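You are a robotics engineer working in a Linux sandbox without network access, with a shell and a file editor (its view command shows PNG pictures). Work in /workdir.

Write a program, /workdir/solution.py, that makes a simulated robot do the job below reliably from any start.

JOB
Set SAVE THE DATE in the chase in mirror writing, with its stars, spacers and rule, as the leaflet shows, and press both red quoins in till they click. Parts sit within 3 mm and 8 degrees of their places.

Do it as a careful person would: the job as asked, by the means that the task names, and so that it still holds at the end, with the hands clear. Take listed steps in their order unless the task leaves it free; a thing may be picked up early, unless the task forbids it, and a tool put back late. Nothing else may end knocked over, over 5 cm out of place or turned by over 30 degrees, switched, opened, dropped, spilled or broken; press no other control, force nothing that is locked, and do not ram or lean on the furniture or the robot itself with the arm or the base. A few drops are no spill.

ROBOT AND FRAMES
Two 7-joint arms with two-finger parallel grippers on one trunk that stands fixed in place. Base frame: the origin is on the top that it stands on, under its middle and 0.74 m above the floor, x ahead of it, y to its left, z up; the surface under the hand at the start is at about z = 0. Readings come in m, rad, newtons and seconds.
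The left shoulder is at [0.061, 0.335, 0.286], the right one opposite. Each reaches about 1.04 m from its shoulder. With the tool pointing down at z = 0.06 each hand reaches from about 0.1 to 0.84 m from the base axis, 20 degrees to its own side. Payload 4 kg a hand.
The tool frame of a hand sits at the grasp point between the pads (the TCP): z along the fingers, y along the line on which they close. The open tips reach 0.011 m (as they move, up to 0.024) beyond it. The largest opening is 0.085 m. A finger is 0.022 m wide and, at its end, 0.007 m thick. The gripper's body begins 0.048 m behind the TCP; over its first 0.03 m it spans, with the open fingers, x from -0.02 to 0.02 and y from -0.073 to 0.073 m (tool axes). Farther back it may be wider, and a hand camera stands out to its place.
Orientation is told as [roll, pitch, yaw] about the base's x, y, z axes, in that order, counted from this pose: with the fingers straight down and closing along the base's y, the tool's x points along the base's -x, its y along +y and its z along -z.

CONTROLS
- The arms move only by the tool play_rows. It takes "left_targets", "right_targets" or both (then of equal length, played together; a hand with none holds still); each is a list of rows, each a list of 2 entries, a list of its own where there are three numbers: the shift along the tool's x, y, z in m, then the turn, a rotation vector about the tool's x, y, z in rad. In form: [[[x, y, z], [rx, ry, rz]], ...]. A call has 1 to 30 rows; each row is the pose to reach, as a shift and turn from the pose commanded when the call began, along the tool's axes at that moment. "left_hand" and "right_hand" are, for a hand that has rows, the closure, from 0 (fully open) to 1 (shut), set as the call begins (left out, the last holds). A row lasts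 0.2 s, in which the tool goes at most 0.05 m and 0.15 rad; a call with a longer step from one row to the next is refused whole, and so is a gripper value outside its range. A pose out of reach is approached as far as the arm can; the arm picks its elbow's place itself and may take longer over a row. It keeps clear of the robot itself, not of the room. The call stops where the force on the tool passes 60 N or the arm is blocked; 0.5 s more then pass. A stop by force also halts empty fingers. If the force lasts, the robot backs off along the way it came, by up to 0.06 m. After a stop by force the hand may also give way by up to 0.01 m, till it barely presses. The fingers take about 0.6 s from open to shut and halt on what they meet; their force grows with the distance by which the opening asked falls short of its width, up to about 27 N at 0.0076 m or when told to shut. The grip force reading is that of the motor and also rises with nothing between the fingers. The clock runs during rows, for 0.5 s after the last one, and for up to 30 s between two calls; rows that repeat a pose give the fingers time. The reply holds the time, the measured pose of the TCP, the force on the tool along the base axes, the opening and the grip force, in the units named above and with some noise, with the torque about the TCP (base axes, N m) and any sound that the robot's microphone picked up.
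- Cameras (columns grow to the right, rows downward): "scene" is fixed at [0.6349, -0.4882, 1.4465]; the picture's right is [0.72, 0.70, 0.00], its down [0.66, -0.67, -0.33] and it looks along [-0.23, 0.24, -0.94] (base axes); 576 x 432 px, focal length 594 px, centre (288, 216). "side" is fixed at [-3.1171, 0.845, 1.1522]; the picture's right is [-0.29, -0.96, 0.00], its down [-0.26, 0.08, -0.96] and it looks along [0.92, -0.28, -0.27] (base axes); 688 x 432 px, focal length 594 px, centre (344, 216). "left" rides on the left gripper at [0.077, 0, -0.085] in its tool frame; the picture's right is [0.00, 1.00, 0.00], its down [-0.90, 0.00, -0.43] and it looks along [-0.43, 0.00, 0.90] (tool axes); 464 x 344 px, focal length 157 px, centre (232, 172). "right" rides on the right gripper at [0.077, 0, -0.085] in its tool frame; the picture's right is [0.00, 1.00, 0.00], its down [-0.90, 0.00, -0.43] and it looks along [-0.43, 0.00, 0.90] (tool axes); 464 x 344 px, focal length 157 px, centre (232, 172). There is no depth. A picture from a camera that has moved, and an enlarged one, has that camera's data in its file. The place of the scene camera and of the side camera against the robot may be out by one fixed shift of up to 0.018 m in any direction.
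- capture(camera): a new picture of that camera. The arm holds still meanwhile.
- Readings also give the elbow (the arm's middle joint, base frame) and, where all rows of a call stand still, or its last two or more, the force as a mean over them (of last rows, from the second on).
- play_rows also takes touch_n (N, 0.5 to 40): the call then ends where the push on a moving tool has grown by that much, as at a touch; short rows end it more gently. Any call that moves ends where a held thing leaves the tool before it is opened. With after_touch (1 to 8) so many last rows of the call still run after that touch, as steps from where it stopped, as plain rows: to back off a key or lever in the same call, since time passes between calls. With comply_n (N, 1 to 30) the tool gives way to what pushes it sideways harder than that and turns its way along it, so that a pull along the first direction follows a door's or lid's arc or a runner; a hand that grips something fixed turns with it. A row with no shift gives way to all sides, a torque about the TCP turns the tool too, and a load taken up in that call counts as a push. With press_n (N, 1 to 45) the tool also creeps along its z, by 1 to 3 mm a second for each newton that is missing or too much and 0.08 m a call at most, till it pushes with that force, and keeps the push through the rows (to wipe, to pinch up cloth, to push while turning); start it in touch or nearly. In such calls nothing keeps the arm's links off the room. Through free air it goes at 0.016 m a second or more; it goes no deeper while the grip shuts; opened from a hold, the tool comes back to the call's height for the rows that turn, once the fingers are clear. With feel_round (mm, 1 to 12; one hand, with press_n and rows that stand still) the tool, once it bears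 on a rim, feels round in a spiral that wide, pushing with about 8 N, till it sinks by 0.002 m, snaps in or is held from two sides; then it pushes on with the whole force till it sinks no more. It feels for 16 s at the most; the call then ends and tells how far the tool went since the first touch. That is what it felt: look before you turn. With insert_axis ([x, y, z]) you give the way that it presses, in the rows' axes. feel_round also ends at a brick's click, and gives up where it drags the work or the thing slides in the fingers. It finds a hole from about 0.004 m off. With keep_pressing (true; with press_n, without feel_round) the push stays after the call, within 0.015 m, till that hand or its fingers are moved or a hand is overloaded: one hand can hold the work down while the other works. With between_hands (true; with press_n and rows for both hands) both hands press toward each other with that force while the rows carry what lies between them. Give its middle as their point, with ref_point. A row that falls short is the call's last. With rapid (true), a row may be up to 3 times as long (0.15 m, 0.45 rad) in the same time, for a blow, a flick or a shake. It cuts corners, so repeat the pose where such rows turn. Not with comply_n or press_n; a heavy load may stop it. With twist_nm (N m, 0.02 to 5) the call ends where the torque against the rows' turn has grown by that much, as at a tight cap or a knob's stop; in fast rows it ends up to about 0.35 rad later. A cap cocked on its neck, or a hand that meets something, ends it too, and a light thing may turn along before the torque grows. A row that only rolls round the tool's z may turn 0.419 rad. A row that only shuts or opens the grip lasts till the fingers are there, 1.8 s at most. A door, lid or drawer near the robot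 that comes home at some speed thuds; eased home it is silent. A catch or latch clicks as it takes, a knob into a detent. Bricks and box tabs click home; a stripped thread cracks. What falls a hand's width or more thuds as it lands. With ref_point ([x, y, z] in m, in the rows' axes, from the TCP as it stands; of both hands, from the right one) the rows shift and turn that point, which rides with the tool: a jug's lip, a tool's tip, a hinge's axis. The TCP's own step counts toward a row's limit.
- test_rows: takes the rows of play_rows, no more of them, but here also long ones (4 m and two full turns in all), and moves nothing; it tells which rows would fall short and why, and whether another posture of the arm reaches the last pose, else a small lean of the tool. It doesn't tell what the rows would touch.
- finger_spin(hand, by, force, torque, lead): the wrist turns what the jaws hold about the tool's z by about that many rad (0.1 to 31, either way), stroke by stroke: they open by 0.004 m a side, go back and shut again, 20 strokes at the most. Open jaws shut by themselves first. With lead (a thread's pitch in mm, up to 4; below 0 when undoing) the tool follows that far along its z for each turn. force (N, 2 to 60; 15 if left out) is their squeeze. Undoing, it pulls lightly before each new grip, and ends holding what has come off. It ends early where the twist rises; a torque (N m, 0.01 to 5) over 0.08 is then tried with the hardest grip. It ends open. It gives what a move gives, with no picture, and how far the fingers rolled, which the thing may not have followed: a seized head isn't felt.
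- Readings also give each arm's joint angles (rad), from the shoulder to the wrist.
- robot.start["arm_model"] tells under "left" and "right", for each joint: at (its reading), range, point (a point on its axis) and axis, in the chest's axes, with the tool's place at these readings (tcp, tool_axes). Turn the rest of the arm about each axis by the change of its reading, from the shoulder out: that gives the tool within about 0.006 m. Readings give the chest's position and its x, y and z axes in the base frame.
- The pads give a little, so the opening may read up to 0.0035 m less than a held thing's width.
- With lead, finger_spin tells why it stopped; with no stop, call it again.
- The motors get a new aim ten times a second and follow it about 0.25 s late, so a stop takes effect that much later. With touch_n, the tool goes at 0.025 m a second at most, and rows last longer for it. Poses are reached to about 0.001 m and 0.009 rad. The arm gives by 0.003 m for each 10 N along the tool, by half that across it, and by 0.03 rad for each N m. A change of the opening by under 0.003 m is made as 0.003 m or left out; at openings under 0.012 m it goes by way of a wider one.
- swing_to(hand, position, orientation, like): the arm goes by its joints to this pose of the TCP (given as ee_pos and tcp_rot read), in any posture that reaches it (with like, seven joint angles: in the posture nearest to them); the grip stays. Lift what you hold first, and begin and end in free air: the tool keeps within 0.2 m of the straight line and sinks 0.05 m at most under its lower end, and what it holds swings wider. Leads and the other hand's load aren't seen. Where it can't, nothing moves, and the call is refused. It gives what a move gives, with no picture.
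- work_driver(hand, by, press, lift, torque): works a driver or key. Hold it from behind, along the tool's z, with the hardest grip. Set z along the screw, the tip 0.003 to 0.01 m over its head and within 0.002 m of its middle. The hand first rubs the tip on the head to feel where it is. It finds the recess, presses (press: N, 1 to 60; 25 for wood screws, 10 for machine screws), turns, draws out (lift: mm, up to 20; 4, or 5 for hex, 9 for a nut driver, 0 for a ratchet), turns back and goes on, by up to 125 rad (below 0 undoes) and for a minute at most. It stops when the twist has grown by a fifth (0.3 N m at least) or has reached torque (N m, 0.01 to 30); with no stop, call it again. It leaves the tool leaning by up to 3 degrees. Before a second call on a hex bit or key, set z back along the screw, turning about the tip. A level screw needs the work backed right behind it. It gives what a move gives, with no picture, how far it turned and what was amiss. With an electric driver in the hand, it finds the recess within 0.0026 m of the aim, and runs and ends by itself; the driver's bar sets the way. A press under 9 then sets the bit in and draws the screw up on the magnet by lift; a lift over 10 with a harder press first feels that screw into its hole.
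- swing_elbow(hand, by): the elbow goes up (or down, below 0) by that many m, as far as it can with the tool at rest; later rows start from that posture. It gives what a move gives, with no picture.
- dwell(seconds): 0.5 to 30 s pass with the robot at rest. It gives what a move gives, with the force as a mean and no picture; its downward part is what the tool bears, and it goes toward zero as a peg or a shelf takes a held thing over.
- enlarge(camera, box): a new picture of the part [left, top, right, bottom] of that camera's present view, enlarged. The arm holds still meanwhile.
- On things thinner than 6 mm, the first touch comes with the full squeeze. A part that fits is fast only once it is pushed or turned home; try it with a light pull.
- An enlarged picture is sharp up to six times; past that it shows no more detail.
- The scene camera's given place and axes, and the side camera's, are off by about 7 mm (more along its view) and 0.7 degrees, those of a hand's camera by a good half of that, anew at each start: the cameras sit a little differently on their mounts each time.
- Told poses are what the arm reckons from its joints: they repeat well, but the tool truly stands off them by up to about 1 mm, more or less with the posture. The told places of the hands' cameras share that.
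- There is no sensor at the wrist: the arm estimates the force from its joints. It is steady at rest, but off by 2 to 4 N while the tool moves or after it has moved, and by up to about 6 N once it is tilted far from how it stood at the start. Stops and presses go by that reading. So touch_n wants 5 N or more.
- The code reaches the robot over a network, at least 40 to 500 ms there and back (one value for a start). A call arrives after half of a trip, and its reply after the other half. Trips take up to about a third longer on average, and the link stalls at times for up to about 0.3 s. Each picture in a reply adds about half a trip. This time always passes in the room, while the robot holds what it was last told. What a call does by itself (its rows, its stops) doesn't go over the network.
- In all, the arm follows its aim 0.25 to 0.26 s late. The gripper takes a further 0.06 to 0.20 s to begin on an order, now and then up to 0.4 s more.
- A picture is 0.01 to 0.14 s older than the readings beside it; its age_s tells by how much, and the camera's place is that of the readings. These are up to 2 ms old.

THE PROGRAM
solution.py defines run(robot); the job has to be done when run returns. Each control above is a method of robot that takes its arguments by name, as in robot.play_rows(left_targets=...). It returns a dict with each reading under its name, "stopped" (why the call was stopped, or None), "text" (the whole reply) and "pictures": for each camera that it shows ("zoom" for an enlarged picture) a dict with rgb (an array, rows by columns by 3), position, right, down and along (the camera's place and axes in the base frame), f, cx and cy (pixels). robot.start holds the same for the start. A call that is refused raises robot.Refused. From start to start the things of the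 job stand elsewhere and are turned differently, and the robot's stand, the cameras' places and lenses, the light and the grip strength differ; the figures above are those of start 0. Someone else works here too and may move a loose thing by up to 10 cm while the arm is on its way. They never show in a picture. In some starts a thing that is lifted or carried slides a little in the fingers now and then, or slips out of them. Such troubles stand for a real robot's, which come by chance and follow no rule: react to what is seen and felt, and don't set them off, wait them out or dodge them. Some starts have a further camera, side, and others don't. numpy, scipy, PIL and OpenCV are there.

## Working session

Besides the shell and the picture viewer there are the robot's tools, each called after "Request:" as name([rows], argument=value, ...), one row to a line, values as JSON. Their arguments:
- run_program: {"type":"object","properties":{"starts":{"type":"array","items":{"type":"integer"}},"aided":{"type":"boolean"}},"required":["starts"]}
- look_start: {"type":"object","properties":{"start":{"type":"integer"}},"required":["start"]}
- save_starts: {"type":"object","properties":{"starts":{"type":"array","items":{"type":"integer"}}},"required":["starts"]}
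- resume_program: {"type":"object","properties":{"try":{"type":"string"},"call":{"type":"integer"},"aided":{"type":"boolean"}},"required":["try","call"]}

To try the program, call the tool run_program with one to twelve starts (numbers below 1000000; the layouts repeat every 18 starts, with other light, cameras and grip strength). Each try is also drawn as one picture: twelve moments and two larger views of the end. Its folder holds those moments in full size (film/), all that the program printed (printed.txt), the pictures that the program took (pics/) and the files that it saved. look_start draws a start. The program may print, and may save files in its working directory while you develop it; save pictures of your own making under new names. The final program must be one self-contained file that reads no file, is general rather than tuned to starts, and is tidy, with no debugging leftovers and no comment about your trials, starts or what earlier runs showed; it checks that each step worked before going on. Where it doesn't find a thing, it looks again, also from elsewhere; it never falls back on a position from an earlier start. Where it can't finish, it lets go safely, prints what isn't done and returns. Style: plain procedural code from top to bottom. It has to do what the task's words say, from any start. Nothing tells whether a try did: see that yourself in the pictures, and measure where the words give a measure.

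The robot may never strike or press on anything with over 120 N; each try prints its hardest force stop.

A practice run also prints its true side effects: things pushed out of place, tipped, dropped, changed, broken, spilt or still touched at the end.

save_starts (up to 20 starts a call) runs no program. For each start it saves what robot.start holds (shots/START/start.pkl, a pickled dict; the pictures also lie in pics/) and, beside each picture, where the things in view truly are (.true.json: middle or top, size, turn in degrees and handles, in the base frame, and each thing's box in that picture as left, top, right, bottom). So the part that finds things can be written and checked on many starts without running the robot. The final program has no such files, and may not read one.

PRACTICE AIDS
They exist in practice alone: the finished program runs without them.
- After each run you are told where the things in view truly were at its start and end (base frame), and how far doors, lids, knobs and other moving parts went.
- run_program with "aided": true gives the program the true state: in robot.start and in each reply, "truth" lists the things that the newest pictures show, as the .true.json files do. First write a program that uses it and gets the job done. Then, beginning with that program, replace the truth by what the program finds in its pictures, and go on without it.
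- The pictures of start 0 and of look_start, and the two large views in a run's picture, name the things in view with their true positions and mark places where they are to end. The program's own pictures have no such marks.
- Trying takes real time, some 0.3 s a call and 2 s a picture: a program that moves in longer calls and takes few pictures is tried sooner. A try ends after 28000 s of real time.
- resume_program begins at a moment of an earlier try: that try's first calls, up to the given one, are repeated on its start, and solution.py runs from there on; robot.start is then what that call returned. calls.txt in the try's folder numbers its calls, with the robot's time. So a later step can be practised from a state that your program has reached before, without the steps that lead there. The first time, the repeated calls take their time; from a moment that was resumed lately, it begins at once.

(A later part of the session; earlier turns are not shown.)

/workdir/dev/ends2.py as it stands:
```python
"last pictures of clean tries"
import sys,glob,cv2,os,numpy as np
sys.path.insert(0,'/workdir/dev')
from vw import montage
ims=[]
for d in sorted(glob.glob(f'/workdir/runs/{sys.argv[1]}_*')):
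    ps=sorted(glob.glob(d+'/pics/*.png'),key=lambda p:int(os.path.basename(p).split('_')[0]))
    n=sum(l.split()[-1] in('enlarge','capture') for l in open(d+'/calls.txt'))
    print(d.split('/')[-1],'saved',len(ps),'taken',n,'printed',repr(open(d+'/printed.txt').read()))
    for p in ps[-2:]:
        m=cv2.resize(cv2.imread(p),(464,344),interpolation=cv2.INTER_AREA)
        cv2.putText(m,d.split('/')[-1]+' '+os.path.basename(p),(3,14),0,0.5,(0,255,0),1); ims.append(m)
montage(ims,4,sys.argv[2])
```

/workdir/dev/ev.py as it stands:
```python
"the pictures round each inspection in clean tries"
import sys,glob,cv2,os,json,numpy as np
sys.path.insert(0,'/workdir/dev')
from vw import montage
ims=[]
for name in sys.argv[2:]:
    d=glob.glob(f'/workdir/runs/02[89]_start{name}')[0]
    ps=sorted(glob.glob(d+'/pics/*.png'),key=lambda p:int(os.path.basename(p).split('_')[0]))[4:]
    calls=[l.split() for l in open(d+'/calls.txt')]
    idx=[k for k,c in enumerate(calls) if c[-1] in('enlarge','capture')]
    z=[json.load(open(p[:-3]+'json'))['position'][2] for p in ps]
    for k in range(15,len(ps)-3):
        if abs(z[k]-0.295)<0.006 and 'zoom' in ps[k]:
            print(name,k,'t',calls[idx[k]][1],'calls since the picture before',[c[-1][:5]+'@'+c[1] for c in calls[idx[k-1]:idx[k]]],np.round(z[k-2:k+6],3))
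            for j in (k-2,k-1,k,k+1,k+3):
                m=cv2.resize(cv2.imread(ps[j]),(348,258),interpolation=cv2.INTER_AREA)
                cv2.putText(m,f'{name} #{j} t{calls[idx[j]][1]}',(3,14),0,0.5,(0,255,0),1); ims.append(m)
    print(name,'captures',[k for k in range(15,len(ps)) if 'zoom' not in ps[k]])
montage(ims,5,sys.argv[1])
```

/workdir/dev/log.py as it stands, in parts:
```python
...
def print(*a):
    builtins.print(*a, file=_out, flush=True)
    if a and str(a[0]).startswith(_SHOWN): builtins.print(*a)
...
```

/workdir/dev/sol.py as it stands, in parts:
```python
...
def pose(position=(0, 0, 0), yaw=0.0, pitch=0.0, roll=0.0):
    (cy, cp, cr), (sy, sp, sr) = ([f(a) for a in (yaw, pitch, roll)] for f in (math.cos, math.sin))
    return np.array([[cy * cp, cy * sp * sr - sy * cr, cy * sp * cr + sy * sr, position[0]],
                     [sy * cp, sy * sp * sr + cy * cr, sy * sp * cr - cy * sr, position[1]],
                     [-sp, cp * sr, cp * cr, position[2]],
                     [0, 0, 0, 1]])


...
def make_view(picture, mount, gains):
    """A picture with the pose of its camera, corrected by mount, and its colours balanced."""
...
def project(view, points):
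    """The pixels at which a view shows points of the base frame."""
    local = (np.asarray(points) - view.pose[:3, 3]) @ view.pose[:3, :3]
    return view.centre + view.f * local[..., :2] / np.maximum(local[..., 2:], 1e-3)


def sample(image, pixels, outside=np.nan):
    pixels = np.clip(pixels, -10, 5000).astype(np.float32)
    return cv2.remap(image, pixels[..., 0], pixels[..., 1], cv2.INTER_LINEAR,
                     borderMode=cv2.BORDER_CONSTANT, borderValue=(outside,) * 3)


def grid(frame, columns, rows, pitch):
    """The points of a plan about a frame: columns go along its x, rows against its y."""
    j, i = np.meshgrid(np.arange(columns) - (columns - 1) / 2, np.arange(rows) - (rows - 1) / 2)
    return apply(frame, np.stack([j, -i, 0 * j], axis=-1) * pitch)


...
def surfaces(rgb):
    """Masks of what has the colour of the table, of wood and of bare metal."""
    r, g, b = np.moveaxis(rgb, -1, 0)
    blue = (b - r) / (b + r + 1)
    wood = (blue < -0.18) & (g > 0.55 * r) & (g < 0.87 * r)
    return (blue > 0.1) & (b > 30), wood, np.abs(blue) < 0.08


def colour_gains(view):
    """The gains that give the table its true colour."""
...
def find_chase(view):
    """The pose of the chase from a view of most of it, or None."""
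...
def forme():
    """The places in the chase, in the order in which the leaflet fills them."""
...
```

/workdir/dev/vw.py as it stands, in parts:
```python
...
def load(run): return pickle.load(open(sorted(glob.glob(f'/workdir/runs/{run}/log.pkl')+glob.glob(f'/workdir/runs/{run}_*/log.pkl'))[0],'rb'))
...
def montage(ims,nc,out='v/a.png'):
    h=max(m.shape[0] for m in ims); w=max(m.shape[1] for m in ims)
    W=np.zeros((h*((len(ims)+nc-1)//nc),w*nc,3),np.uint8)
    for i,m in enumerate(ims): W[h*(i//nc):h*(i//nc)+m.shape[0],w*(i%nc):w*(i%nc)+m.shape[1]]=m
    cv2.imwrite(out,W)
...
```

View /workdir/v/a.png

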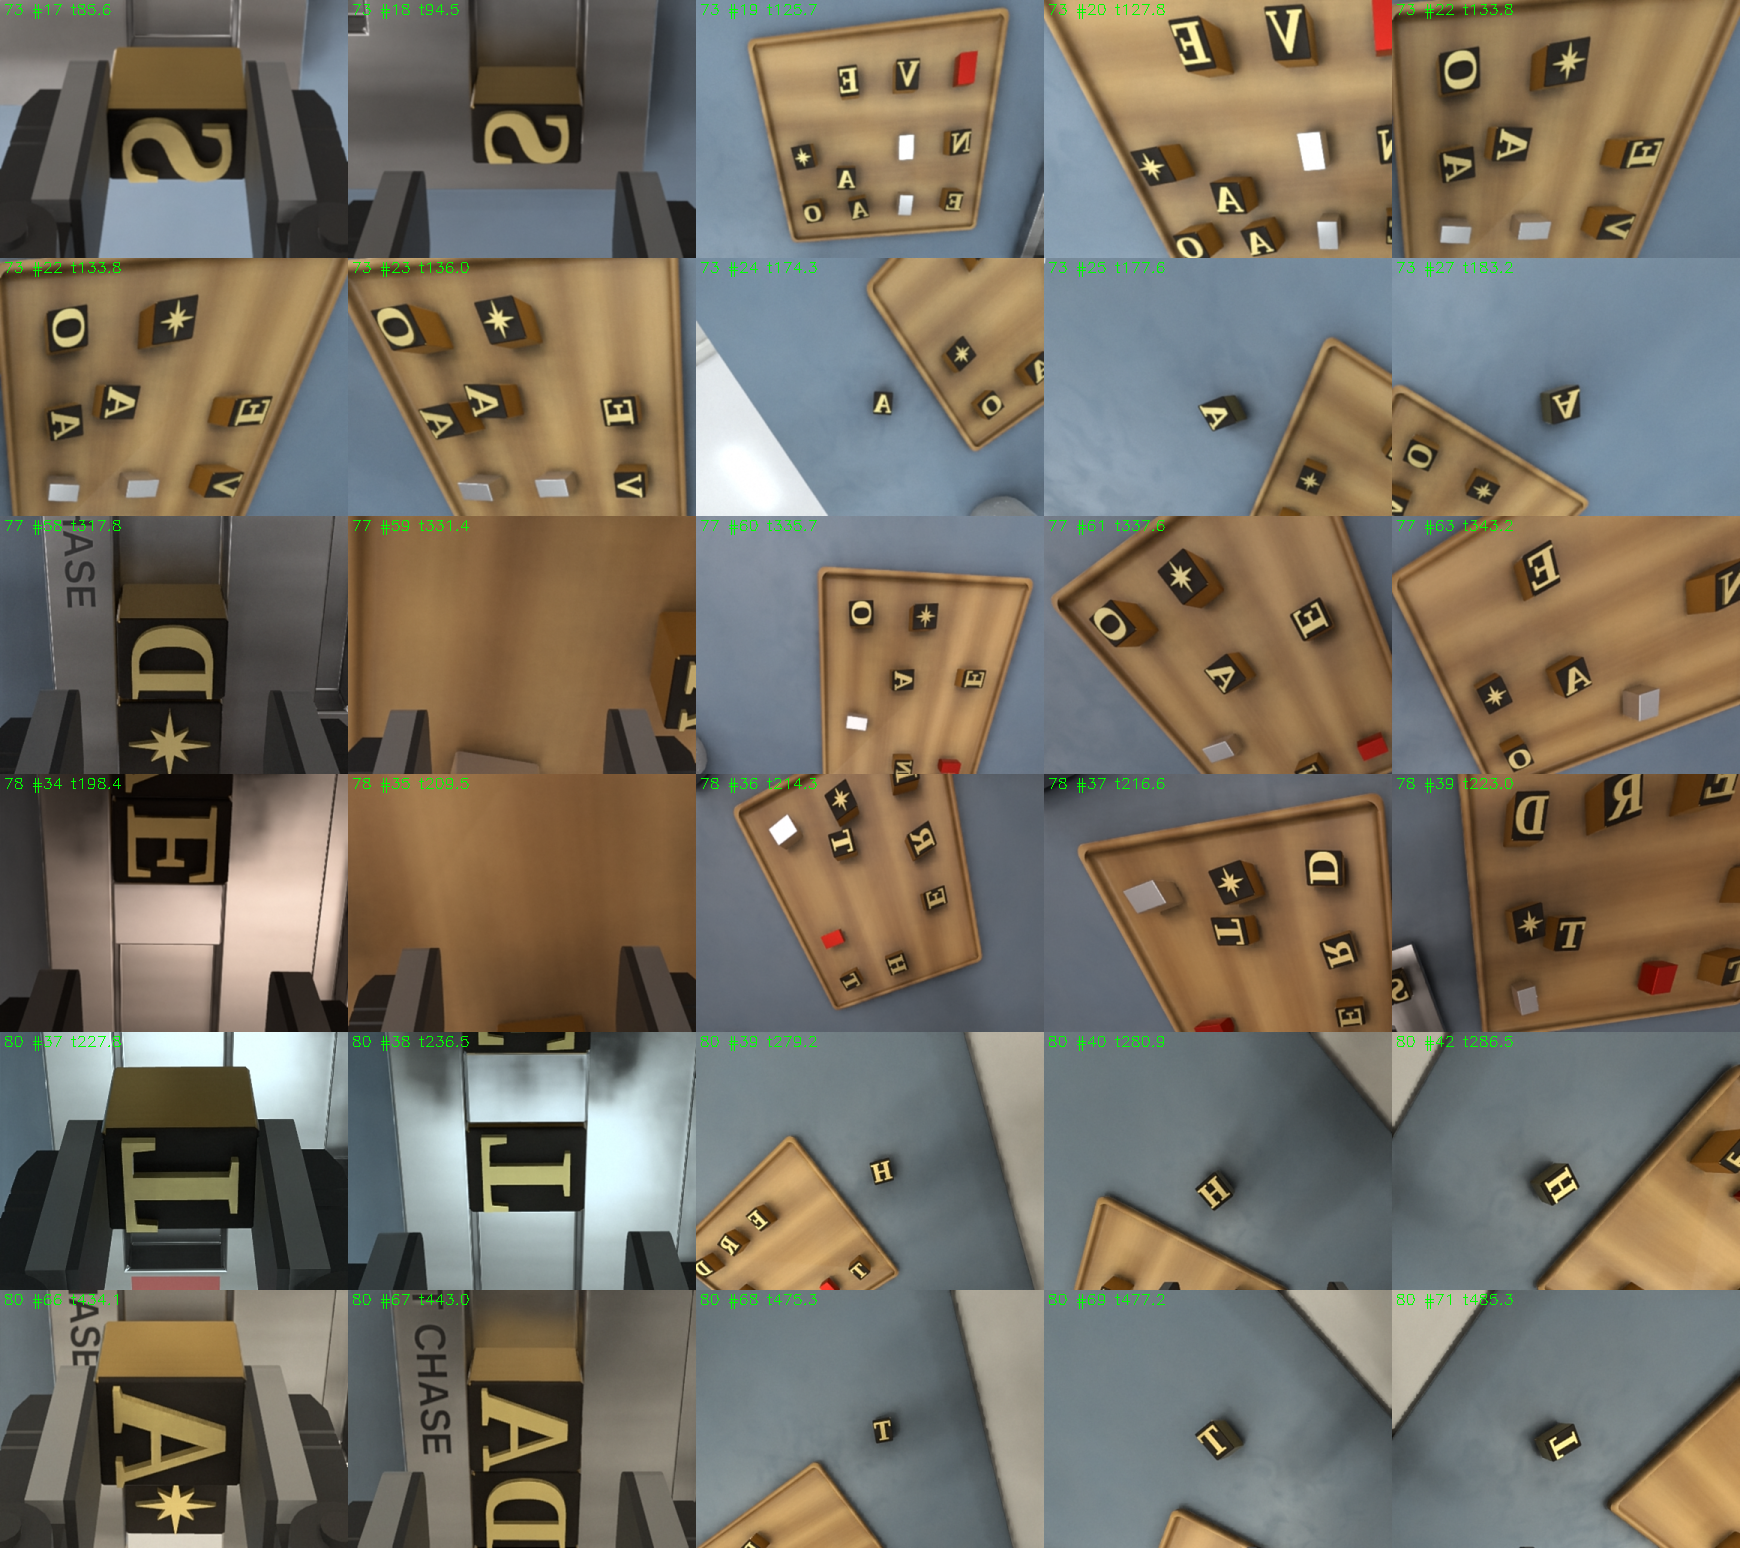

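View /workdir/v/b.png

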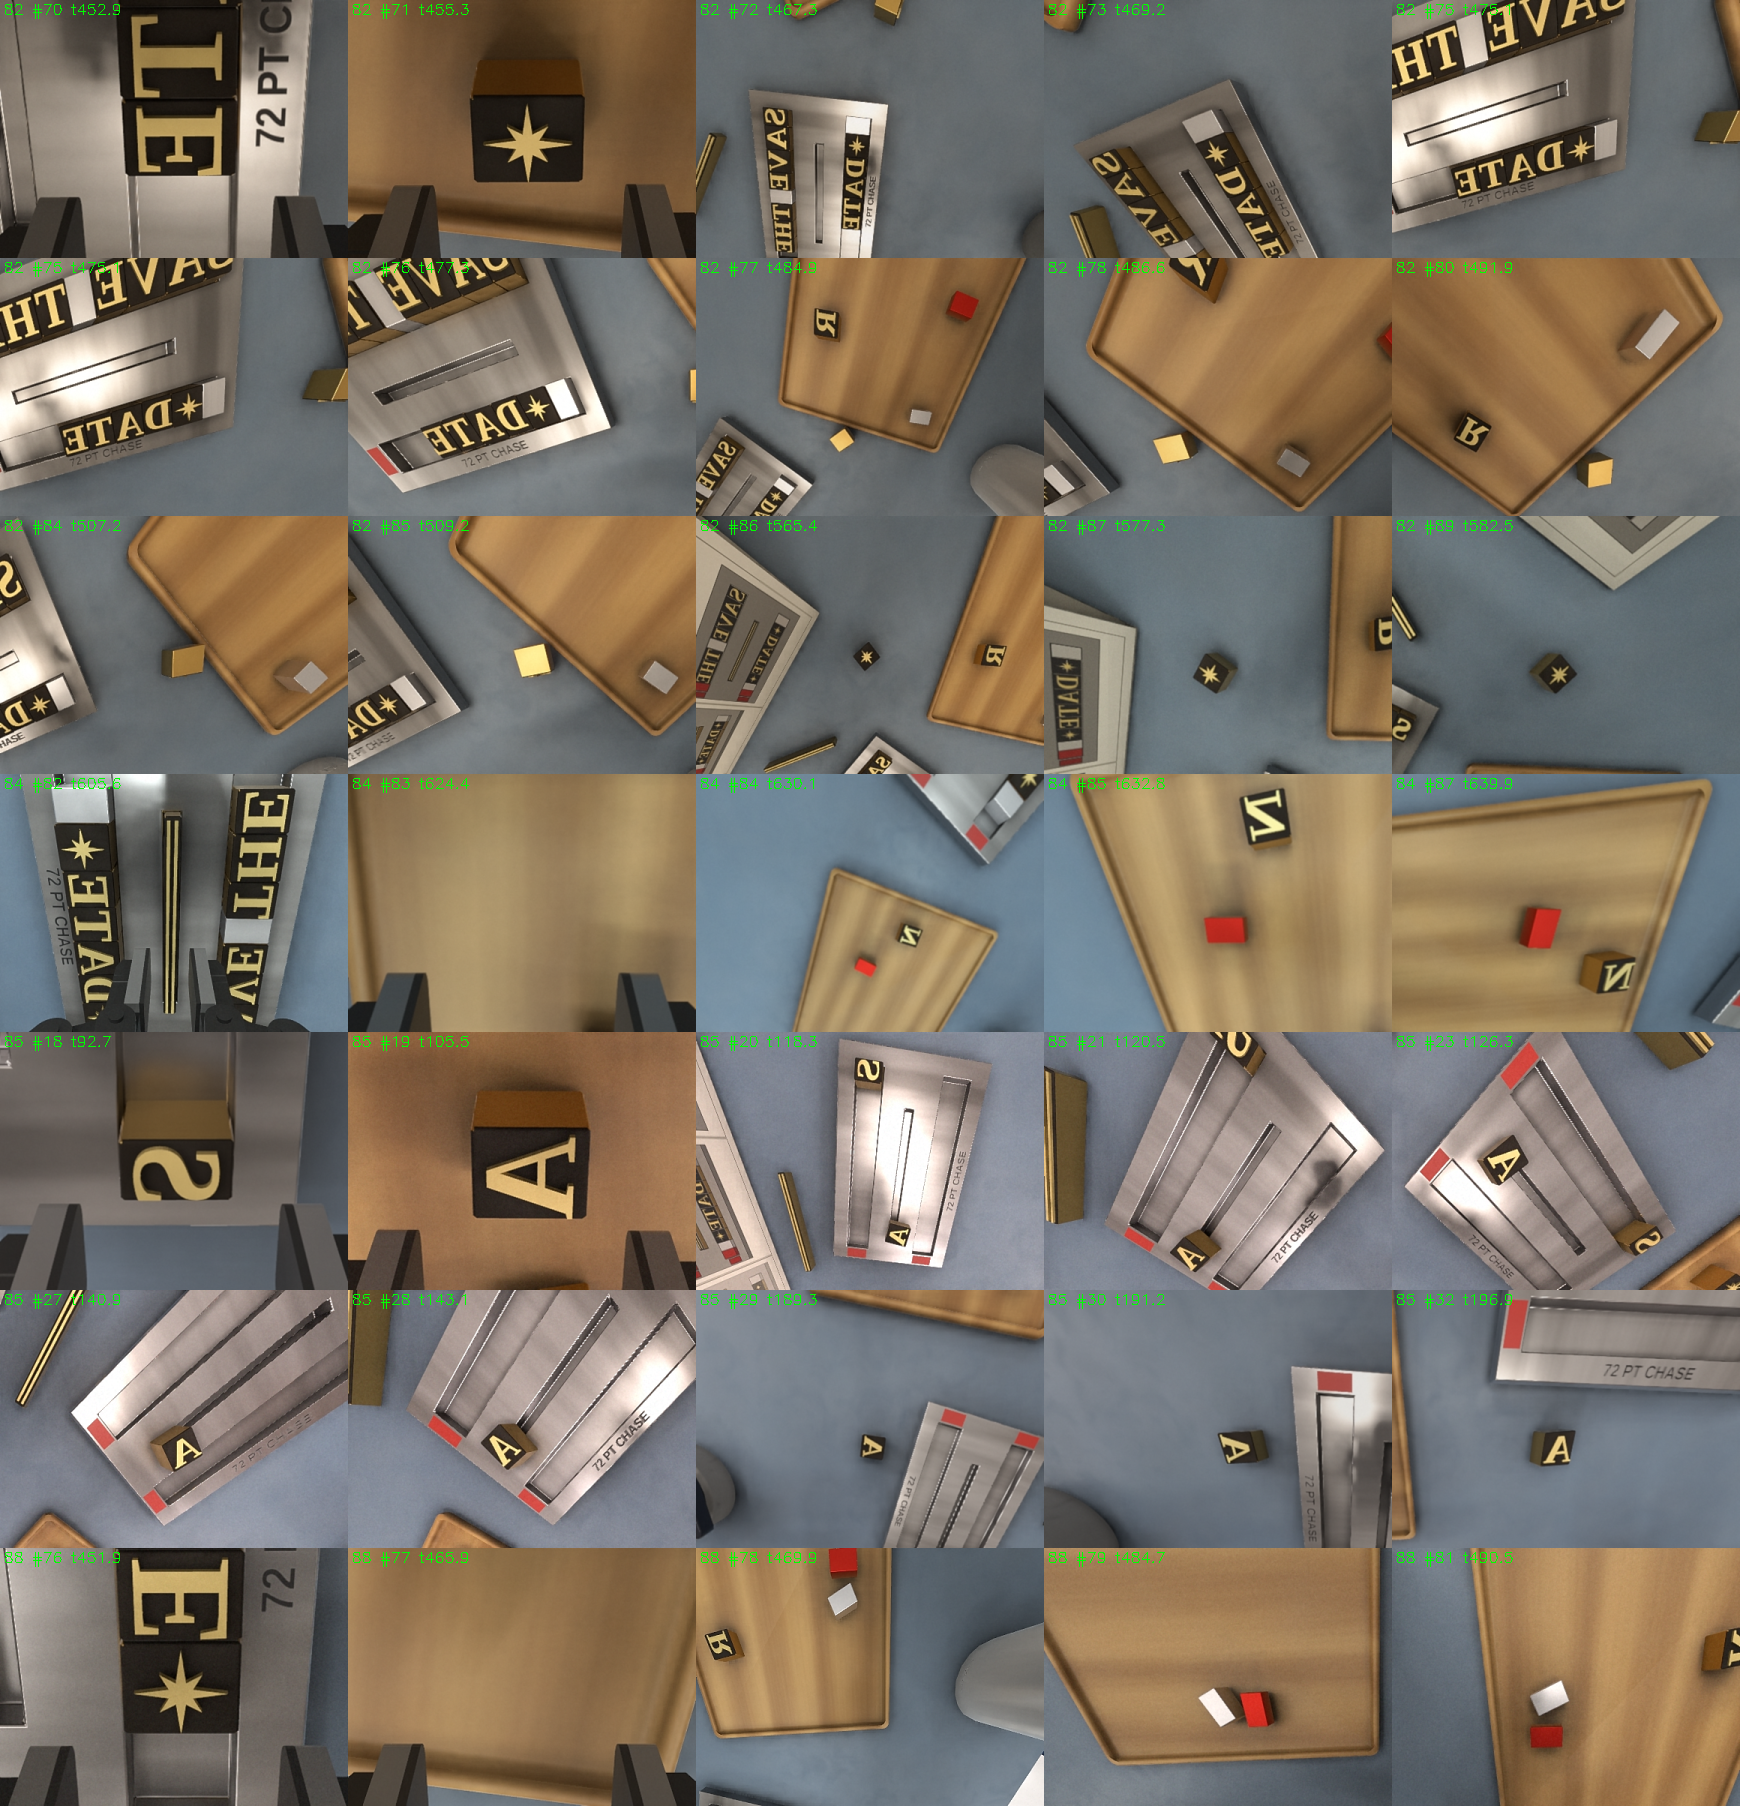

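```bash
cd /workdir && cat > dev/truth.py <<'E'
"true end poses (mm, degrees) against the places; order: chase S A V E spacer T H E spacer star D A T E star"
import sys; sys.path.insert(0,'dev')
from sol import *
K="S A V E spacer T H E spacer star D A T E star".split()
def check(name,chase,xy,turns):
    c=pose((chase[0]/1e3,chase[1]/1e3,0),np.radians(chase[2])); P=forme(); pts=np.array(xy.split(),float).reshape(-1,2)/1e3
    best=[min((math.dist((c@p.pose)[:2,3],q),k) for k,p in enumerate(P) if p.kind==kind) for kind,q in zip(K,pts)]
    print(name,'worst %.1f mm'%(1e3*max(b[0] for b in best)),'distinct places',len({b[1] for b in best}),'worst turn',turns)
check(73,(327,-40,-169),"254 -96 301 -1 295 -88 317 -85 239 -13 352 -77 374 -73 395 -69 382 13 363 9 279 -5 273 -92 322 3 342 6 258 -9",1)
check(74,(274,22,-173),"198 -30 250 62 240 -24 261 -22 279 -20 297 -17 319 -14 341 -12 187 53 313 69 228 59 217 -27 271 65 292 67 206 56",0)
check(75,(303,65,-90),"345 -17 261 47 345 25 345 47 345 65 345 83 345 105 345 127 261 -17 261 110 261 25 345 2 261 68 261 89 261 3",0)
check(76,(311,-33,-55),"393 -75 287 -73 368 -41 263 -38 240 -5 335 6 322 24 309 42 345 -9 312 -108 300 -90 381 -60 274 -55 355 -24 251 -21",1)
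check(77,(269,174,-169),"197 118 243 212 239 126 285 220 181 200 295 136 317 141 339 145 277 133 305 224 222 208 216 121 265 216 260 130 200 204",0)
check(78,(352,82,-89),"395 1 310 63 395 43 394 65 312 0 311 85 394 123 393 145 394 83 310 126 311 41 395 20 394 101 310 105 311 19",1)
check(79,(234,15,-105),"253 -75 188 8 263 -35 269 -14 172 -53 280 21 285 42 291 63 274 3 206 69 182 -13 258 -57 194 29 200 48 177 -34",1)
check(80,(284,2,-82),"337 -73 245 -22 331 -31 328 -10 325 8 323 26 319 48 316 70 254 -85 236 40 248 -44 334 -54 241 -1 239 19 252 -66",0)
check(82,(332,-22,-89),"376 -103 375 -84 375 -61 375 -39 290 42 374 -3 374 19 373 41 375 -22 291 -85 291 -63 290 -41 291 -19 290 1 290 22",0)
check(83,(377,-39,-78),"435 -110 431 -92 426 -69 330 -25 322 14 414 -13 409 9 404 30 353 -128 349 -109 344 -88 340 -66 335 -45 422 -48 326 -4",0)
check(84,(328,23,-97),"360 -63 363 -44 365 -21 367 0 370 18 372 36 374 58 377 80 277 -53 291 72 282 -12 284 9 287 31 289 51 279 -34",1)
check(85,(319,-39,-106),"337 -129 273 -45 349 -88 354 -67 256 -106 364 -33 370 -11 376 10 359 -50 291 16 268 -66 343 -110 279 -24 285 -5 262 -87",0)
check(86,(242,181,-5),"327 216 308 218 285 219 184 229 246 223 227 225 205 227 264 222 319 132 193 143 278 136 256 137 235 139 215 142 300 134",0)
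check(87,(216,50,-20),"307 61 219 4 267 76 247 83 278 -17 213 96 192 103 172 111 230 89 160 26 240 -3 289 68 199 12 179 19 260 -10",0)
check(88,(294,-24,-1),"376 17 312 -67 334 17 313 17 229 -65 276 19 254 19 232 19 295 18 356 -67 334 -67 357 17 290 -66 270 -66 249 -66",0)
check(89,(361,-30,-101),"386 -118 316 -40 394 -77 398 -56 303 -102 406 -20 410 2 414 23 402 -38 328 22 312 -62 390 -99 320 -19 324 1 307 -83",2)
E
python3 dev/truth.py; md5sum solution.py
```

```text
73 worst 1.7 mm distinct places 15 worst turn 1
74 worst 1.4 mm distinct places 15 worst turn 0
75 worst 0.6 mm distinct places 15 worst turn 0
76 worst 1.2 mm distinct places 15 worst turn 1
77 worst 1.2 mm distinct places 15 worst turn 0
78 worst 1.2 mm distinct places 15 worst turn 1
79 worst 1.5 mm distinct places 15 worst turn 1
80 worst 1.2 mm distinct places 15 worst turn 0
82 worst 1.4 mm distinct places 15 worst turn 0
83 worst 1.3 mm distinct places 15 worst turn 0
84 worst 1.0 mm distinct places 15 worst turn 1
85 worst 1.2 mm distinct places 15 worst turn 0
86 worst 1.0 mm distinct places 15 worst turn 0
87 worst 0.9 mm distinct places 15 worst turn 0
88 worst 1.0 mm distinct places 15 worst turn 0
89 worst 1.2 mm distinct places 15 worst turn 2
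81510744b39b1f332db2726bf4bc1003  solution.py
```

Request:
run_program(starts=[90,99,108,117])

```text
start 90: the program ran to its end; ended at 775 s after 463 calls; force stops 0; side effects: none; picture: runs/030_start90/film.png
truly, at the start (base frame, m): type chase middle [0.281, -0.154, 0.009], turned -132.0 degrees; letter s block middle [0.435, -0.353, 0.017], turned -58.0 degrees; letter a block middle [0.087, 0.081, 0.017], turned -38.0 degrees; letter v block middle [0.222, 0.133, 0.017], turned -48.0 degrees; letter e block middle [0.181, 0.174, 0.017], turned -44.0 degrees; spacer block middle [0.348, -0.34, 0.015], turned -48.0 degrees; letter t block middle [0.466, -0.402, 0.017], turned -63.0 degrees; letter h block middle [0.498, -0.451, 0.017], turned -57.0 degrees; letter e block middle [0.522, -0.366, 0.017], turned -58.0 degrees; spacer block middle [0.175, 0.087, 0.015], turned -46.0 degrees; star block middle [0.093, 0.169, 0.017], turned -40.0 degrees; letter d block middle [0.459, -0.269, 0.017], turned -66.0 degrees; letter a block middle [0.134, 0.128, 0.017], turned -51.0 degrees; letter t block middle [0.442, -0.486, 0.017], turned -51.0 degrees; letter e block middle [0.169, -0.001, 0.017], turned -51.0 degrees; star block middle [0.404, -0.304, 0.017], turned -49.0 degrees
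truly, at the end (base frame, m): type chase middle [0.281, -0.154, 0.009], turned -132.0 degrees; letter s block middle [0.257, -0.243, 0.02], turned -132.0 degrees; letter a block middle [0.27, -0.229, 0.02], turned -132.0 degrees; letter v block middle [0.286, -0.212, 0.02], turned -132.0 degrees; letter e block middle [0.266, -0.109, 0.02], turned -132.0 degrees; spacer block middle [0.293, -0.079, 0.018], turned 48.0 degrees; letter t block middle [0.325, -0.169, 0.02], turned -132.0 degrees; letter h block middle [0.339, -0.152, 0.02], turned -132.0 degrees; letter e block middle [0.354, -0.136, 0.02], turned -132.0 degrees; spacer block middle [0.196, -0.187, 0.018], turned 48.0 degrees; star block middle [0.28, -0.093, 0.02], turned -132.0 degrees; letter d block middle [0.223, -0.156, 0.02], turned -132.0 degrees; letter a block middle [0.238, -0.14, 0.02], turned -132.0 degrees; letter t block middle [0.252, -0.123, 0.02], turned -132.0 degrees; letter e block middle [0.3, -0.196, 0.02], turned -132.0 degrees; star block middle [0.208, -0.173, 0.02], turned -132.0 degrees

start 99: the program ran to its end; ended at 629 s after 374 calls; force stops 0; side effects: none; picture: runs/030_start99/film.png
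truly, at the start (base frame, m): type chase middle [0.273, -0.028, 0.009], turned 81.0 degrees; letter s block middle [0.267, -0.295, 0.017], turned -70.0 degrees; letter a block middle [0.319, 0.279, 0.017], turned -84.0 degrees; letter v block middle [0.449, 0.218, 0.017], turned -94.0 degrees; letter e block middle [0.451, 0.276, 0.017], turned -90.0 degrees; letter t block middle [0.288, -0.349, 0.017], turned -75.0 degrees; letter h block middle [0.308, -0.403, 0.017], turned -69.0 degrees; letter e block middle [0.349, -0.326, 0.017], turned -70.0 degrees; spacer block middle [0.383, 0.22, 0.015], turned -93.0 degrees; star block middle [0.386, 0.336, 0.017], turned -87.0 degrees; letter d block middle [0.308, -0.217, 0.017], turned -78.0 degrees; letter a block middle [0.385, 0.278, 0.017], turned -97.0 degrees; letter t block middle [0.246, -0.427, 0.017], turned -63.0 degrees; letter e block middle [0.316, 0.163, 0.017], turned -98.0 degrees; star block middle [0.246, -0.241, 0.017], turned -61.0 degrees; spacer block middle [0.317, 0.221, 0.015], turned -97.0 degrees
truly, at the end (base frame, m): type chase middle [0.273, -0.027, 0.009], turned 81.0 degrees; letter s block middle [0.244, 0.06, 0.02], turned 81.0 degrees; letter a block middle [0.317, -0.016, 0.02], turned 81.0 degrees; letter v block middle [0.238, 0.018, 0.02], turned 81.0 degrees; letter e block middle [0.234, -0.003, 0.02], turned 81.0 degrees; spacer block middle [0.304, -0.097, 0.018], turned -99.0 degrees; letter t block middle [0.228, -0.039, 0.02], turned 81.0 degrees; letter h block middle [0.225, -0.061, 0.02], turned 81.0 degrees; letter e block middle [0.222, -0.082, 0.02], turned 81.0 degrees; spacer block middle [0.327, 0.047, 0.018], turned -99.0 degrees; star block middle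 [0.324, 0.028, 0.02], turned 81.0 degrees; letter d block middle [0.321, 0.006, 0.02], turned 81.0 degrees; letter a block middle [0.241, 0.041, 0.02], turned 81.0 degrees; letter t block middle [0.314, -0.037, 0.02], turned 81.0 degrees; letter e block middle [0.31, -0.057, 0.02], turned 81.0 degrees; star block middle [0.308, -0.078, 0.02], turned 81.0 degrees

start 108: the program ran to its end; ended at 699 s after 368 calls; force stops 0; side effects: none; picture: runs/030_start108/film.png
truly, at the start (base frame, m): type chase middle [0.281, -0.154, 0.009], turned -132.0 degrees; letter s block middle [0.435, -0.353, 0.017], turned -58.0 degrees; letter a block middle [0.087, 0.081, 0.017], turned -38.0 degrees; letter v block middle [0.222, 0.133, 0.017], turned -48.0 degrees; letter e block middle [0.181, 0.174, 0.017], turned -44.0 degrees; spacer block middle [0.348, -0.34, 0.015], turned -48.0 degrees; letter t block middle [0.466, -0.402, 0.017], turned -63.0 degrees; letter h block middle [0.498, -0.451, 0.017], turned -57.0 degrees; letter e block middle [0.522, -0.366, 0.017], turned -58.0 degrees; spacer block middle [0.175, 0.087, 0.015], turned -46.0 degrees; star block middle [0.093, 0.169, 0.017], turned -40.0 degrees; letter d block middle [0.459, -0.269, 0.017], turned -66.0 degrees; letter a block middle [0.134, 0.128, 0.017], turned -51.0 degrees; letter t block middle [0.442, -0.486, 0.017], turned -51.0 degrees; letter e block middle [0.169, -0.001, 0.017], turned -51.0 degrees; star block middle [0.404, -0.304, 0.017], turned -49.0 degrees
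truly, at the end (base frame, m): type chase middle [0.281, -0.154, 0.009], turned -132.0 degrees; letter s block middle [0.257, -0.243, 0.02], turned -132.0 degrees; letter a block middle [0.271, -0.229, 0.02], turned -132.0 degrees; letter v block middle [0.286, -0.212, 0.02], turned -132.0 degrees; letter e block middle [0.266, -0.109, 0.02], turned -131.0 degrees; spacer block middle [0.293, -0.078, 0.018], turned 49.0 degrees; letter t block middle [0.325, -0.169, 0.02], turned -132.0 degrees; letter h block middle [0.339, -0.152, 0.02], turned -132.0 degrees; letter e block middle [0.354, -0.136, 0.02], turned -132.0 degrees; spacer block middle [0.195, -0.187, 0.018], turned 48.0 degrees; star block middle [0.28, -0.093, 0.02], turned -131.0 degrees; letter d block middle [0.223, -0.156, 0.02], turned -132.0 degrees; letter a block middle [0.237, -0.14, 0.02], turned -132.0 degrees; letter t block middle [0.252, -0.123, 0.02], turned -132.0 degrees; letter e block middle [0.3, -0.196, 0.02], turned -132.0 degrees; star block middle [0.208, -0.172, 0.02], turned -132.0 degrees

start 117: the program ran to its end; ended at 725 s after 378 calls; force stops 0; side effects: none; picture: runs/030_start117/film.png
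truly, at the start (base frame, m): type chase middle [0.273, -0.028, 0.009], turned 81.0 degrees; letter s block middle [0.267, -0.295, 0.017], turned -70.0 degrees; letter a block middle [0.319, 0.279, 0.017], turned -84.0 degrees; letter v block middle [0.449, 0.218, 0.017], turned -94.0 degrees; letter e block middle [0.451, 0.276, 0.017], turned -91.0 degrees; spacer block middle [0.185, -0.264, 0.015], turned -60.0 degrees; letter t block middle [0.287, -0.349, 0.017], turned -75.0 degrees; letter h block middle [0.308, -0.404, 0.017], turned -69.0 degrees; letter e block middle [0.349, -0.326, 0.017], turned -70.0 degrees; spacer block middle [0.383, 0.22, 0.015], turned -93.0 degrees; star block middle [0.386, 0.336, 0.017], turned -87.0 degrees; letter d block middle [0.308, -0.217, 0.017], turned -78.0 degrees; letter a block middle [0.385, 0.278, 0.017], turned -97.0 degrees; letter t block middle [0.246, -0.427, 0.017], turned -63.0 degrees; letter e block middle [0.316, 0.163, 0.017], turned -98.0 degrees; star block middle [0.246, -0.241, 0.017], turned -61.0 degrees
truly, at the end (base frame, m): type chase middle [0.273, -0.028, 0.009], turned 81.0 degrees; letter s block middle [0.244, 0.06, 0.02], turned 81.0 degrees; letter a block middle [0.318, -0.016, 0.02], turned 81.0 degrees; letter v block middle [0.238, 0.018, 0.02], turned 81.0 degrees; letter e block middle [0.234, -0.003, 0.02], turned 81.0 degrees; spacer block middle [0.304, -0.097, 0.018], turned -100.0 degrees; letter t block middle [0.228, -0.039, 0.02], turned 81.0 degrees; letter h block middle [0.225, -0.061, 0.02], turned 81.0 degrees; letter e block middle [0.222, -0.082, 0.02], turned 81.0 degrees; spacer block middle [0.327, 0.047, 0.018], turned -99.0 degrees; star block middle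 [0.324, 0.027, 0.02], turned 81.0 degrees; letter d block middle [0.321, 0.006, 0.02], turned 81.0 degrees; letter a block middle [0.241, 0.041, 0.02], turned 81.0 degrees; letter t block middle [0.313, -0.037, 0.02], turned 81.0 degrees; letter e block middle [0.311, -0.057, 0.02], turned 81.0 degrees; star block middle [0.307, -0.078, 0.02], turned 81.0 degrees
```

```bash
cd /workdir && cat >> dev/truth.py <<'E'
check(90,(281,-154,-132),"257 -243 270 -229 286 -212 266 -109 293 -79 325 -169 339 -152 354 -136 196 -187 280 -93 223 -156 238 -140 252 -123 300 -196 208 -173",0)
check(99,(273,-27,81),"244 60 317 -16 238 18 234 -3 304 -97 228 -39 225 -61 222 -82 327 47 324 28 321 6 241 41 314 -37 310 -57 308 -78",0)
check(108,(281,-154,-132),"257 -243 271 -229 286 -212 266 -109 293 -78 325 -169 339 -152 354 -136 195 -187 280 -93 223 -156 237 -140 252 -123 300 -196 208 -172",1)
check(117,(273,-28,81),"244 60 318 -16 238 18 234 -3 304 -97 228 -39 225 -61 222 -82 327 47 324 27 321 6 241 41 313 -37 311 -57 307 -78",1)
E
python3 dev/truth.py | tail -4; python3 dev/ends2.py 030 v/a.png; sed -i 's/02\[89\]_start/0[23][089]_start/' dev/ev.py; python3 dev/ev.py v/b.png 90 99 108 117 | cut -c1-330; md5sum solution.py runs/030_start90/solution.py
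```

```text
90 worst 1.0 mm distinct places 15 worst turn 0
99 worst 1.1 mm distinct places 15 worst turn 0
108 worst 0.8 mm distinct places 15 worst turn 1
117 worst 1.2 mm distinct places 15 worst turn 1
030_start108 saved 103 taken 99 printed ''
030_start117 saved 99 taken 95 printed ''
030_start90 saved 129 taken 125 printed ''
030_start99 saved 97 taken 93 printed ''
90 80 t 482.0 calls since the picture before ['enlar@477.8', 'play_@479.5', 'play_@480.5', 'play_@481.9'] [0.147 0.166 0.294 0.205 0.205 0.205 0.205 0.295]
90 85 t 523.8 calls since the picture before ['enlar@491.9', 'play_@498.4', 'play_@499.5', 'play_@501.1', 'play_@503.3', 'play_@504.7', 'play_@506.9', 'play_@507.9', 'play_@509.4', 'play_@510.4', 'play_@511.8', 'play_@516.8', 'play_@518.2', 'play_@519.4', 'play_@521.3', 'play_@522.3', 'play_@523.7'] [0.205 0.205 0.295 0.204 0.20
90 101 t 622.5 calls since the picture before ['captu@602.1', 'play_@603.9', 'play_@604.9', 'play_@607.5', 'play_@608.5', 'play_@610.1', 'play_@615.5', 'play_@616.9', 'play_@618.1', 'play_@620.0', 'play_@621.0', 'play_@622.4'] [0.167 0.405 0.295 0.205 0.203 0.205 0.204 0.167]
90 113 t 711.6 calls since the picture before ['captu@691.0', 'play_@692.9', 'play_@693.9', 'play_@696.9', 'play_@697.9', 'play_@699.5', 'play_@704.8', 'play_@706.0', 'play_@707.2', 'play_@709.0', 'play_@710.0', 'play_@711.5'] [0.166 0.404 0.295 0.204 0.205 0.204 0.205 0.168]
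90 captures [25, 71, 100, 112, 120]
99 captures []
108 52 t 358.7 calls since the picture before ['enlar@352.9', 'play_@355.0', 'play_@356.2', 'play_@358.3'] [0.174 0.159 0.294 0.204 0.204 0.205 0.205 0.159]
108 captures []
117 captures [85]
81510744b39b1f332db2726bf4bc1003  solution.py
81510744b39b1f332db2726bf4bc1003  runs/030_start90/solution.py
```

View /workdir/v/a.png

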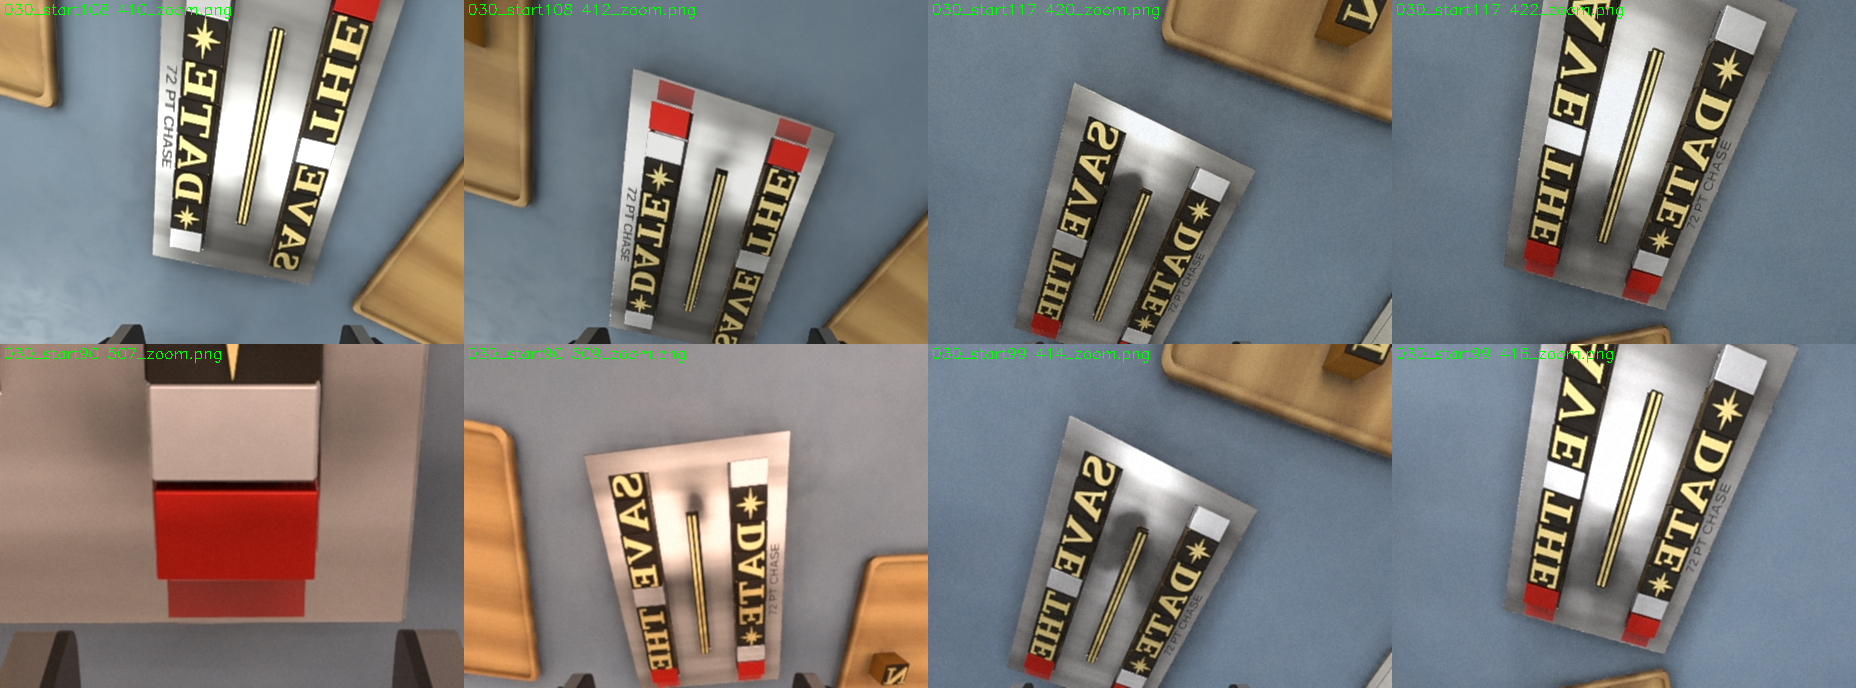

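View /workdir/v/b.png

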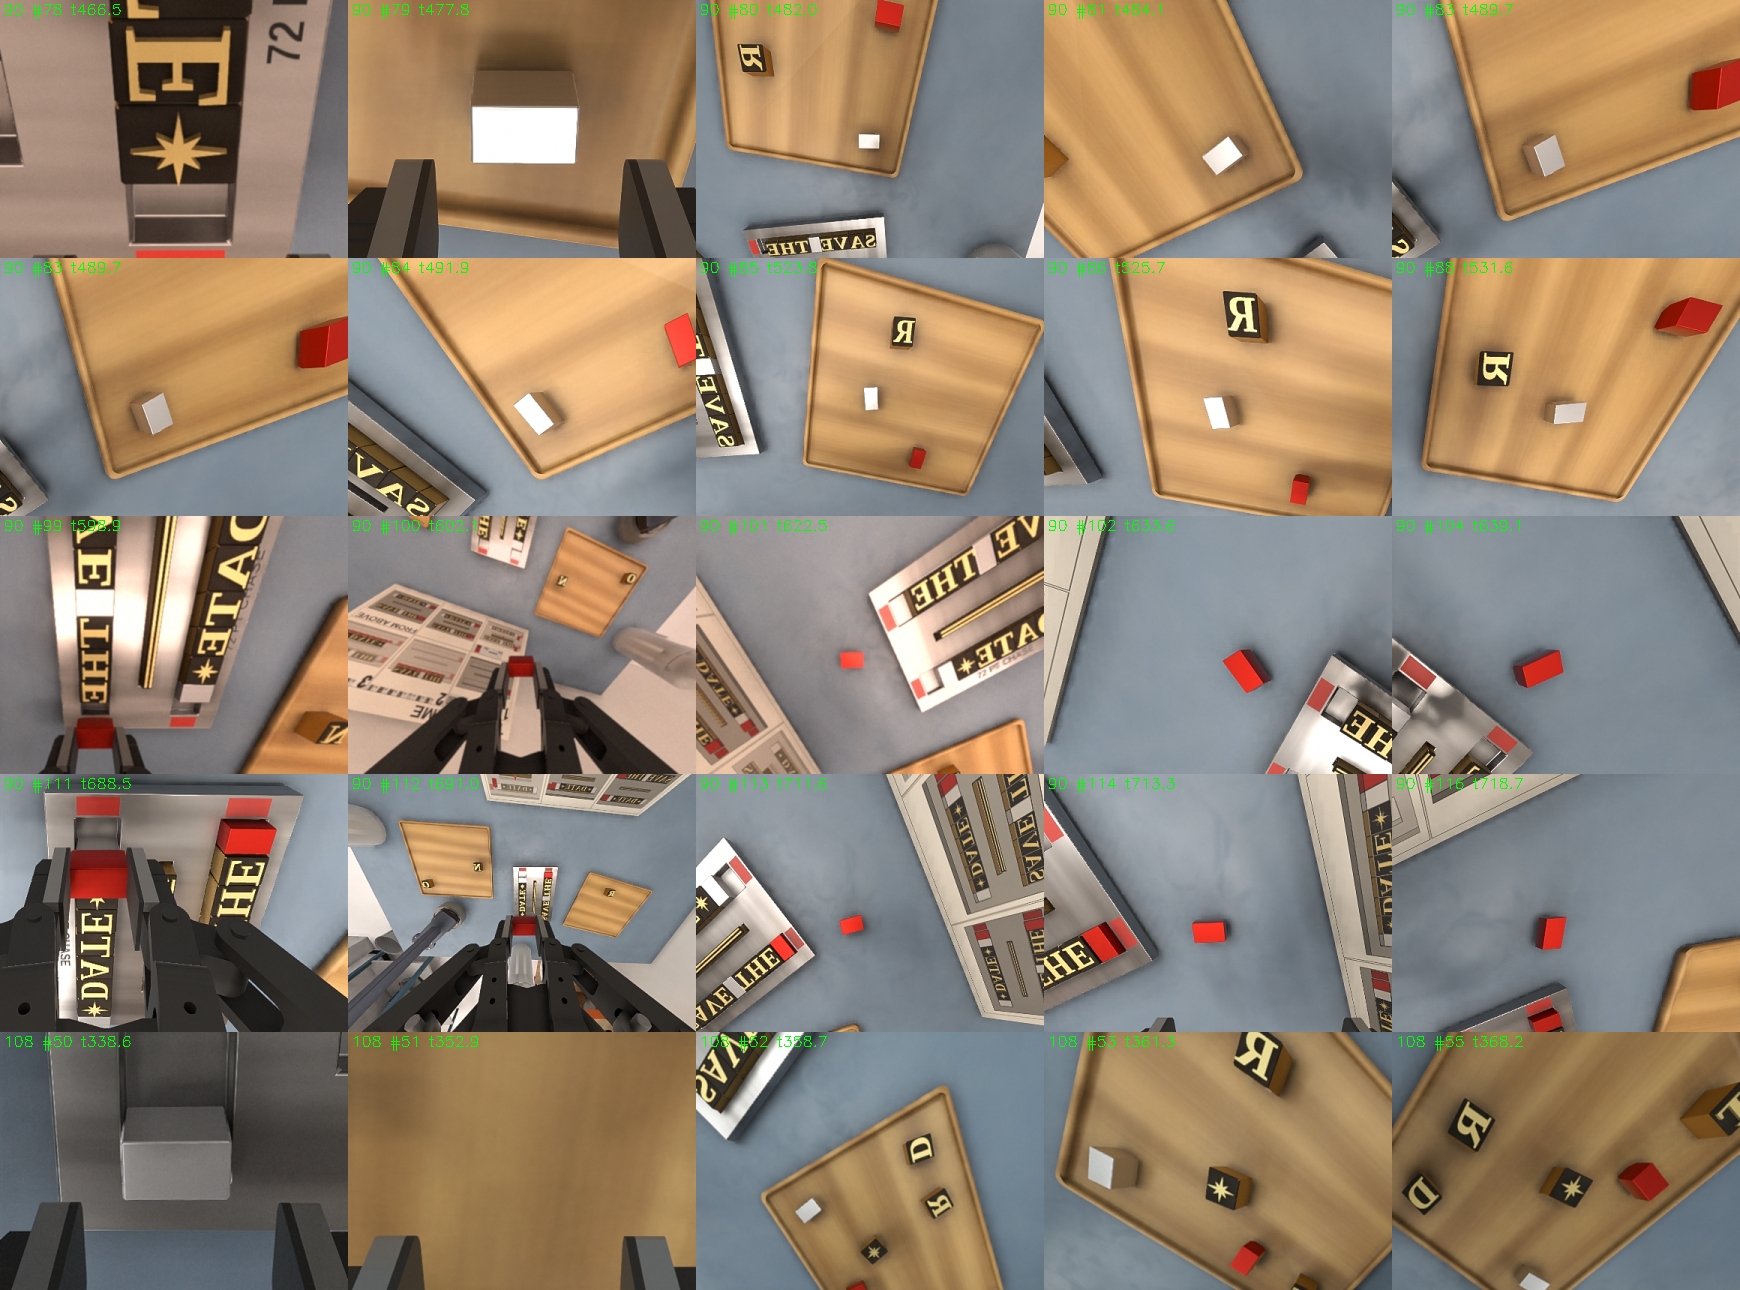

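```bash
cd /workdir && cat > dev/t32.py <<'E'
import sys,glob,os,json; sys.path.insert(0,'dev')
from sol import *
from vw import montage
d='runs/030_start90'
ps=sorted(glob.glob(d+'/pics/*.png'),key=lambda p:int(os.path.basename(p).split('_')[0]))[4:]
def pic(k):
    j=json.load(open(ps[k][:-3]+'json')); j['rgb']=cv2.imread(ps[k])[...,::-1]; return j
print([os.path.basename(p) for p in ps[:3]])
G={}
for k in (0,1):
    G[ps[k].split('_')[-1][:-4]]=colour_gains(make_view(pic(k),np.eye(4),1))
print(G)
chase=pose((0.281,-0.154,0.018),np.radians(-132))
ims=[]
for k in (0,1,2,24,25,70,71,79,99,100,111,112,119,120):
    p=pic(k)
    hand=ps[k].split('_')[-1][:-4]
    if hand=='zoom': hand='right' if k==79 else ps[k+1].split('_')[-1][:-4]
    v=make_view(p,np.eye(4),G[hand])
    t,w,m=surfaces(v.rgb)
    r,g,b=np.moveaxis(v.rgb,-1,0); blue=(b-r)/(b+r+1)
    pts=grid(chase,20,1,0.008); pts=np.concatenate([grid(chase@pose((0,y,0)),20,1,0.008) for y in(-0.065,-0.017,0.017,0.065)])
    val=sample(blue,project(v,pts))
    print(k,hand,'table',np.round(np.median(blue[t]),3),'metal',np.round(np.nanpercentile(val,[10,50,90]),3) if np.isfinite(val).any() else None, 'find', None if 'zoom' in ps[k] else find_chase(v) is not None)
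    im=np.ascontiguousarray(v.rgb[...,::-1].clip(0,255).astype(np.uint8)); cv2.putText(im,f'{k} {hand}',(3,14),0,0.5,(0,255,0),1); ims.append(cv2.resize(im,(348,258)))
montage(ims,5)
E
python3 dev/t32.py
```

```text
['005_right.png', '010_left.png', '014_left.png']
{'right': array([0.91256795, 0.99265062, 1.09478143]), 'left': array([0.83918833, 1.00276941, 1.15804227])}
0 right table 0.15 metal [0.028 0.089 0.091] find True
1 left table 0.136 metal None find False
2 left table 0.146 metal [0.002 0.016 0.027] find True
24 left table 0.146 metal [-0.     0.016  0.026] find None
25 left table 0.144 metal [0.014 0.135 0.145] find True
70 left table 0.149 metal [-0.201  0.012  0.032] find None
71 left table 0.144 metal [0.013 0.106 0.146] find True
79 right table 0.137 metal None find None
99 left table 0.148 metal [-0.119  0.022  0.15 ] find None
100 left table 0.145 metal [-0.031  0.026  0.081] find False
111 right table 0.15 metal [-0.014  0.025  0.052] find None
112 right table 0.155 metal [0.012 0.022 0.031] find False
119 left table 0.149 metal [-0.118  0.018  0.129] find None
120 left table 0.146 metal [0.009 0.067 0.11 ] find True
```

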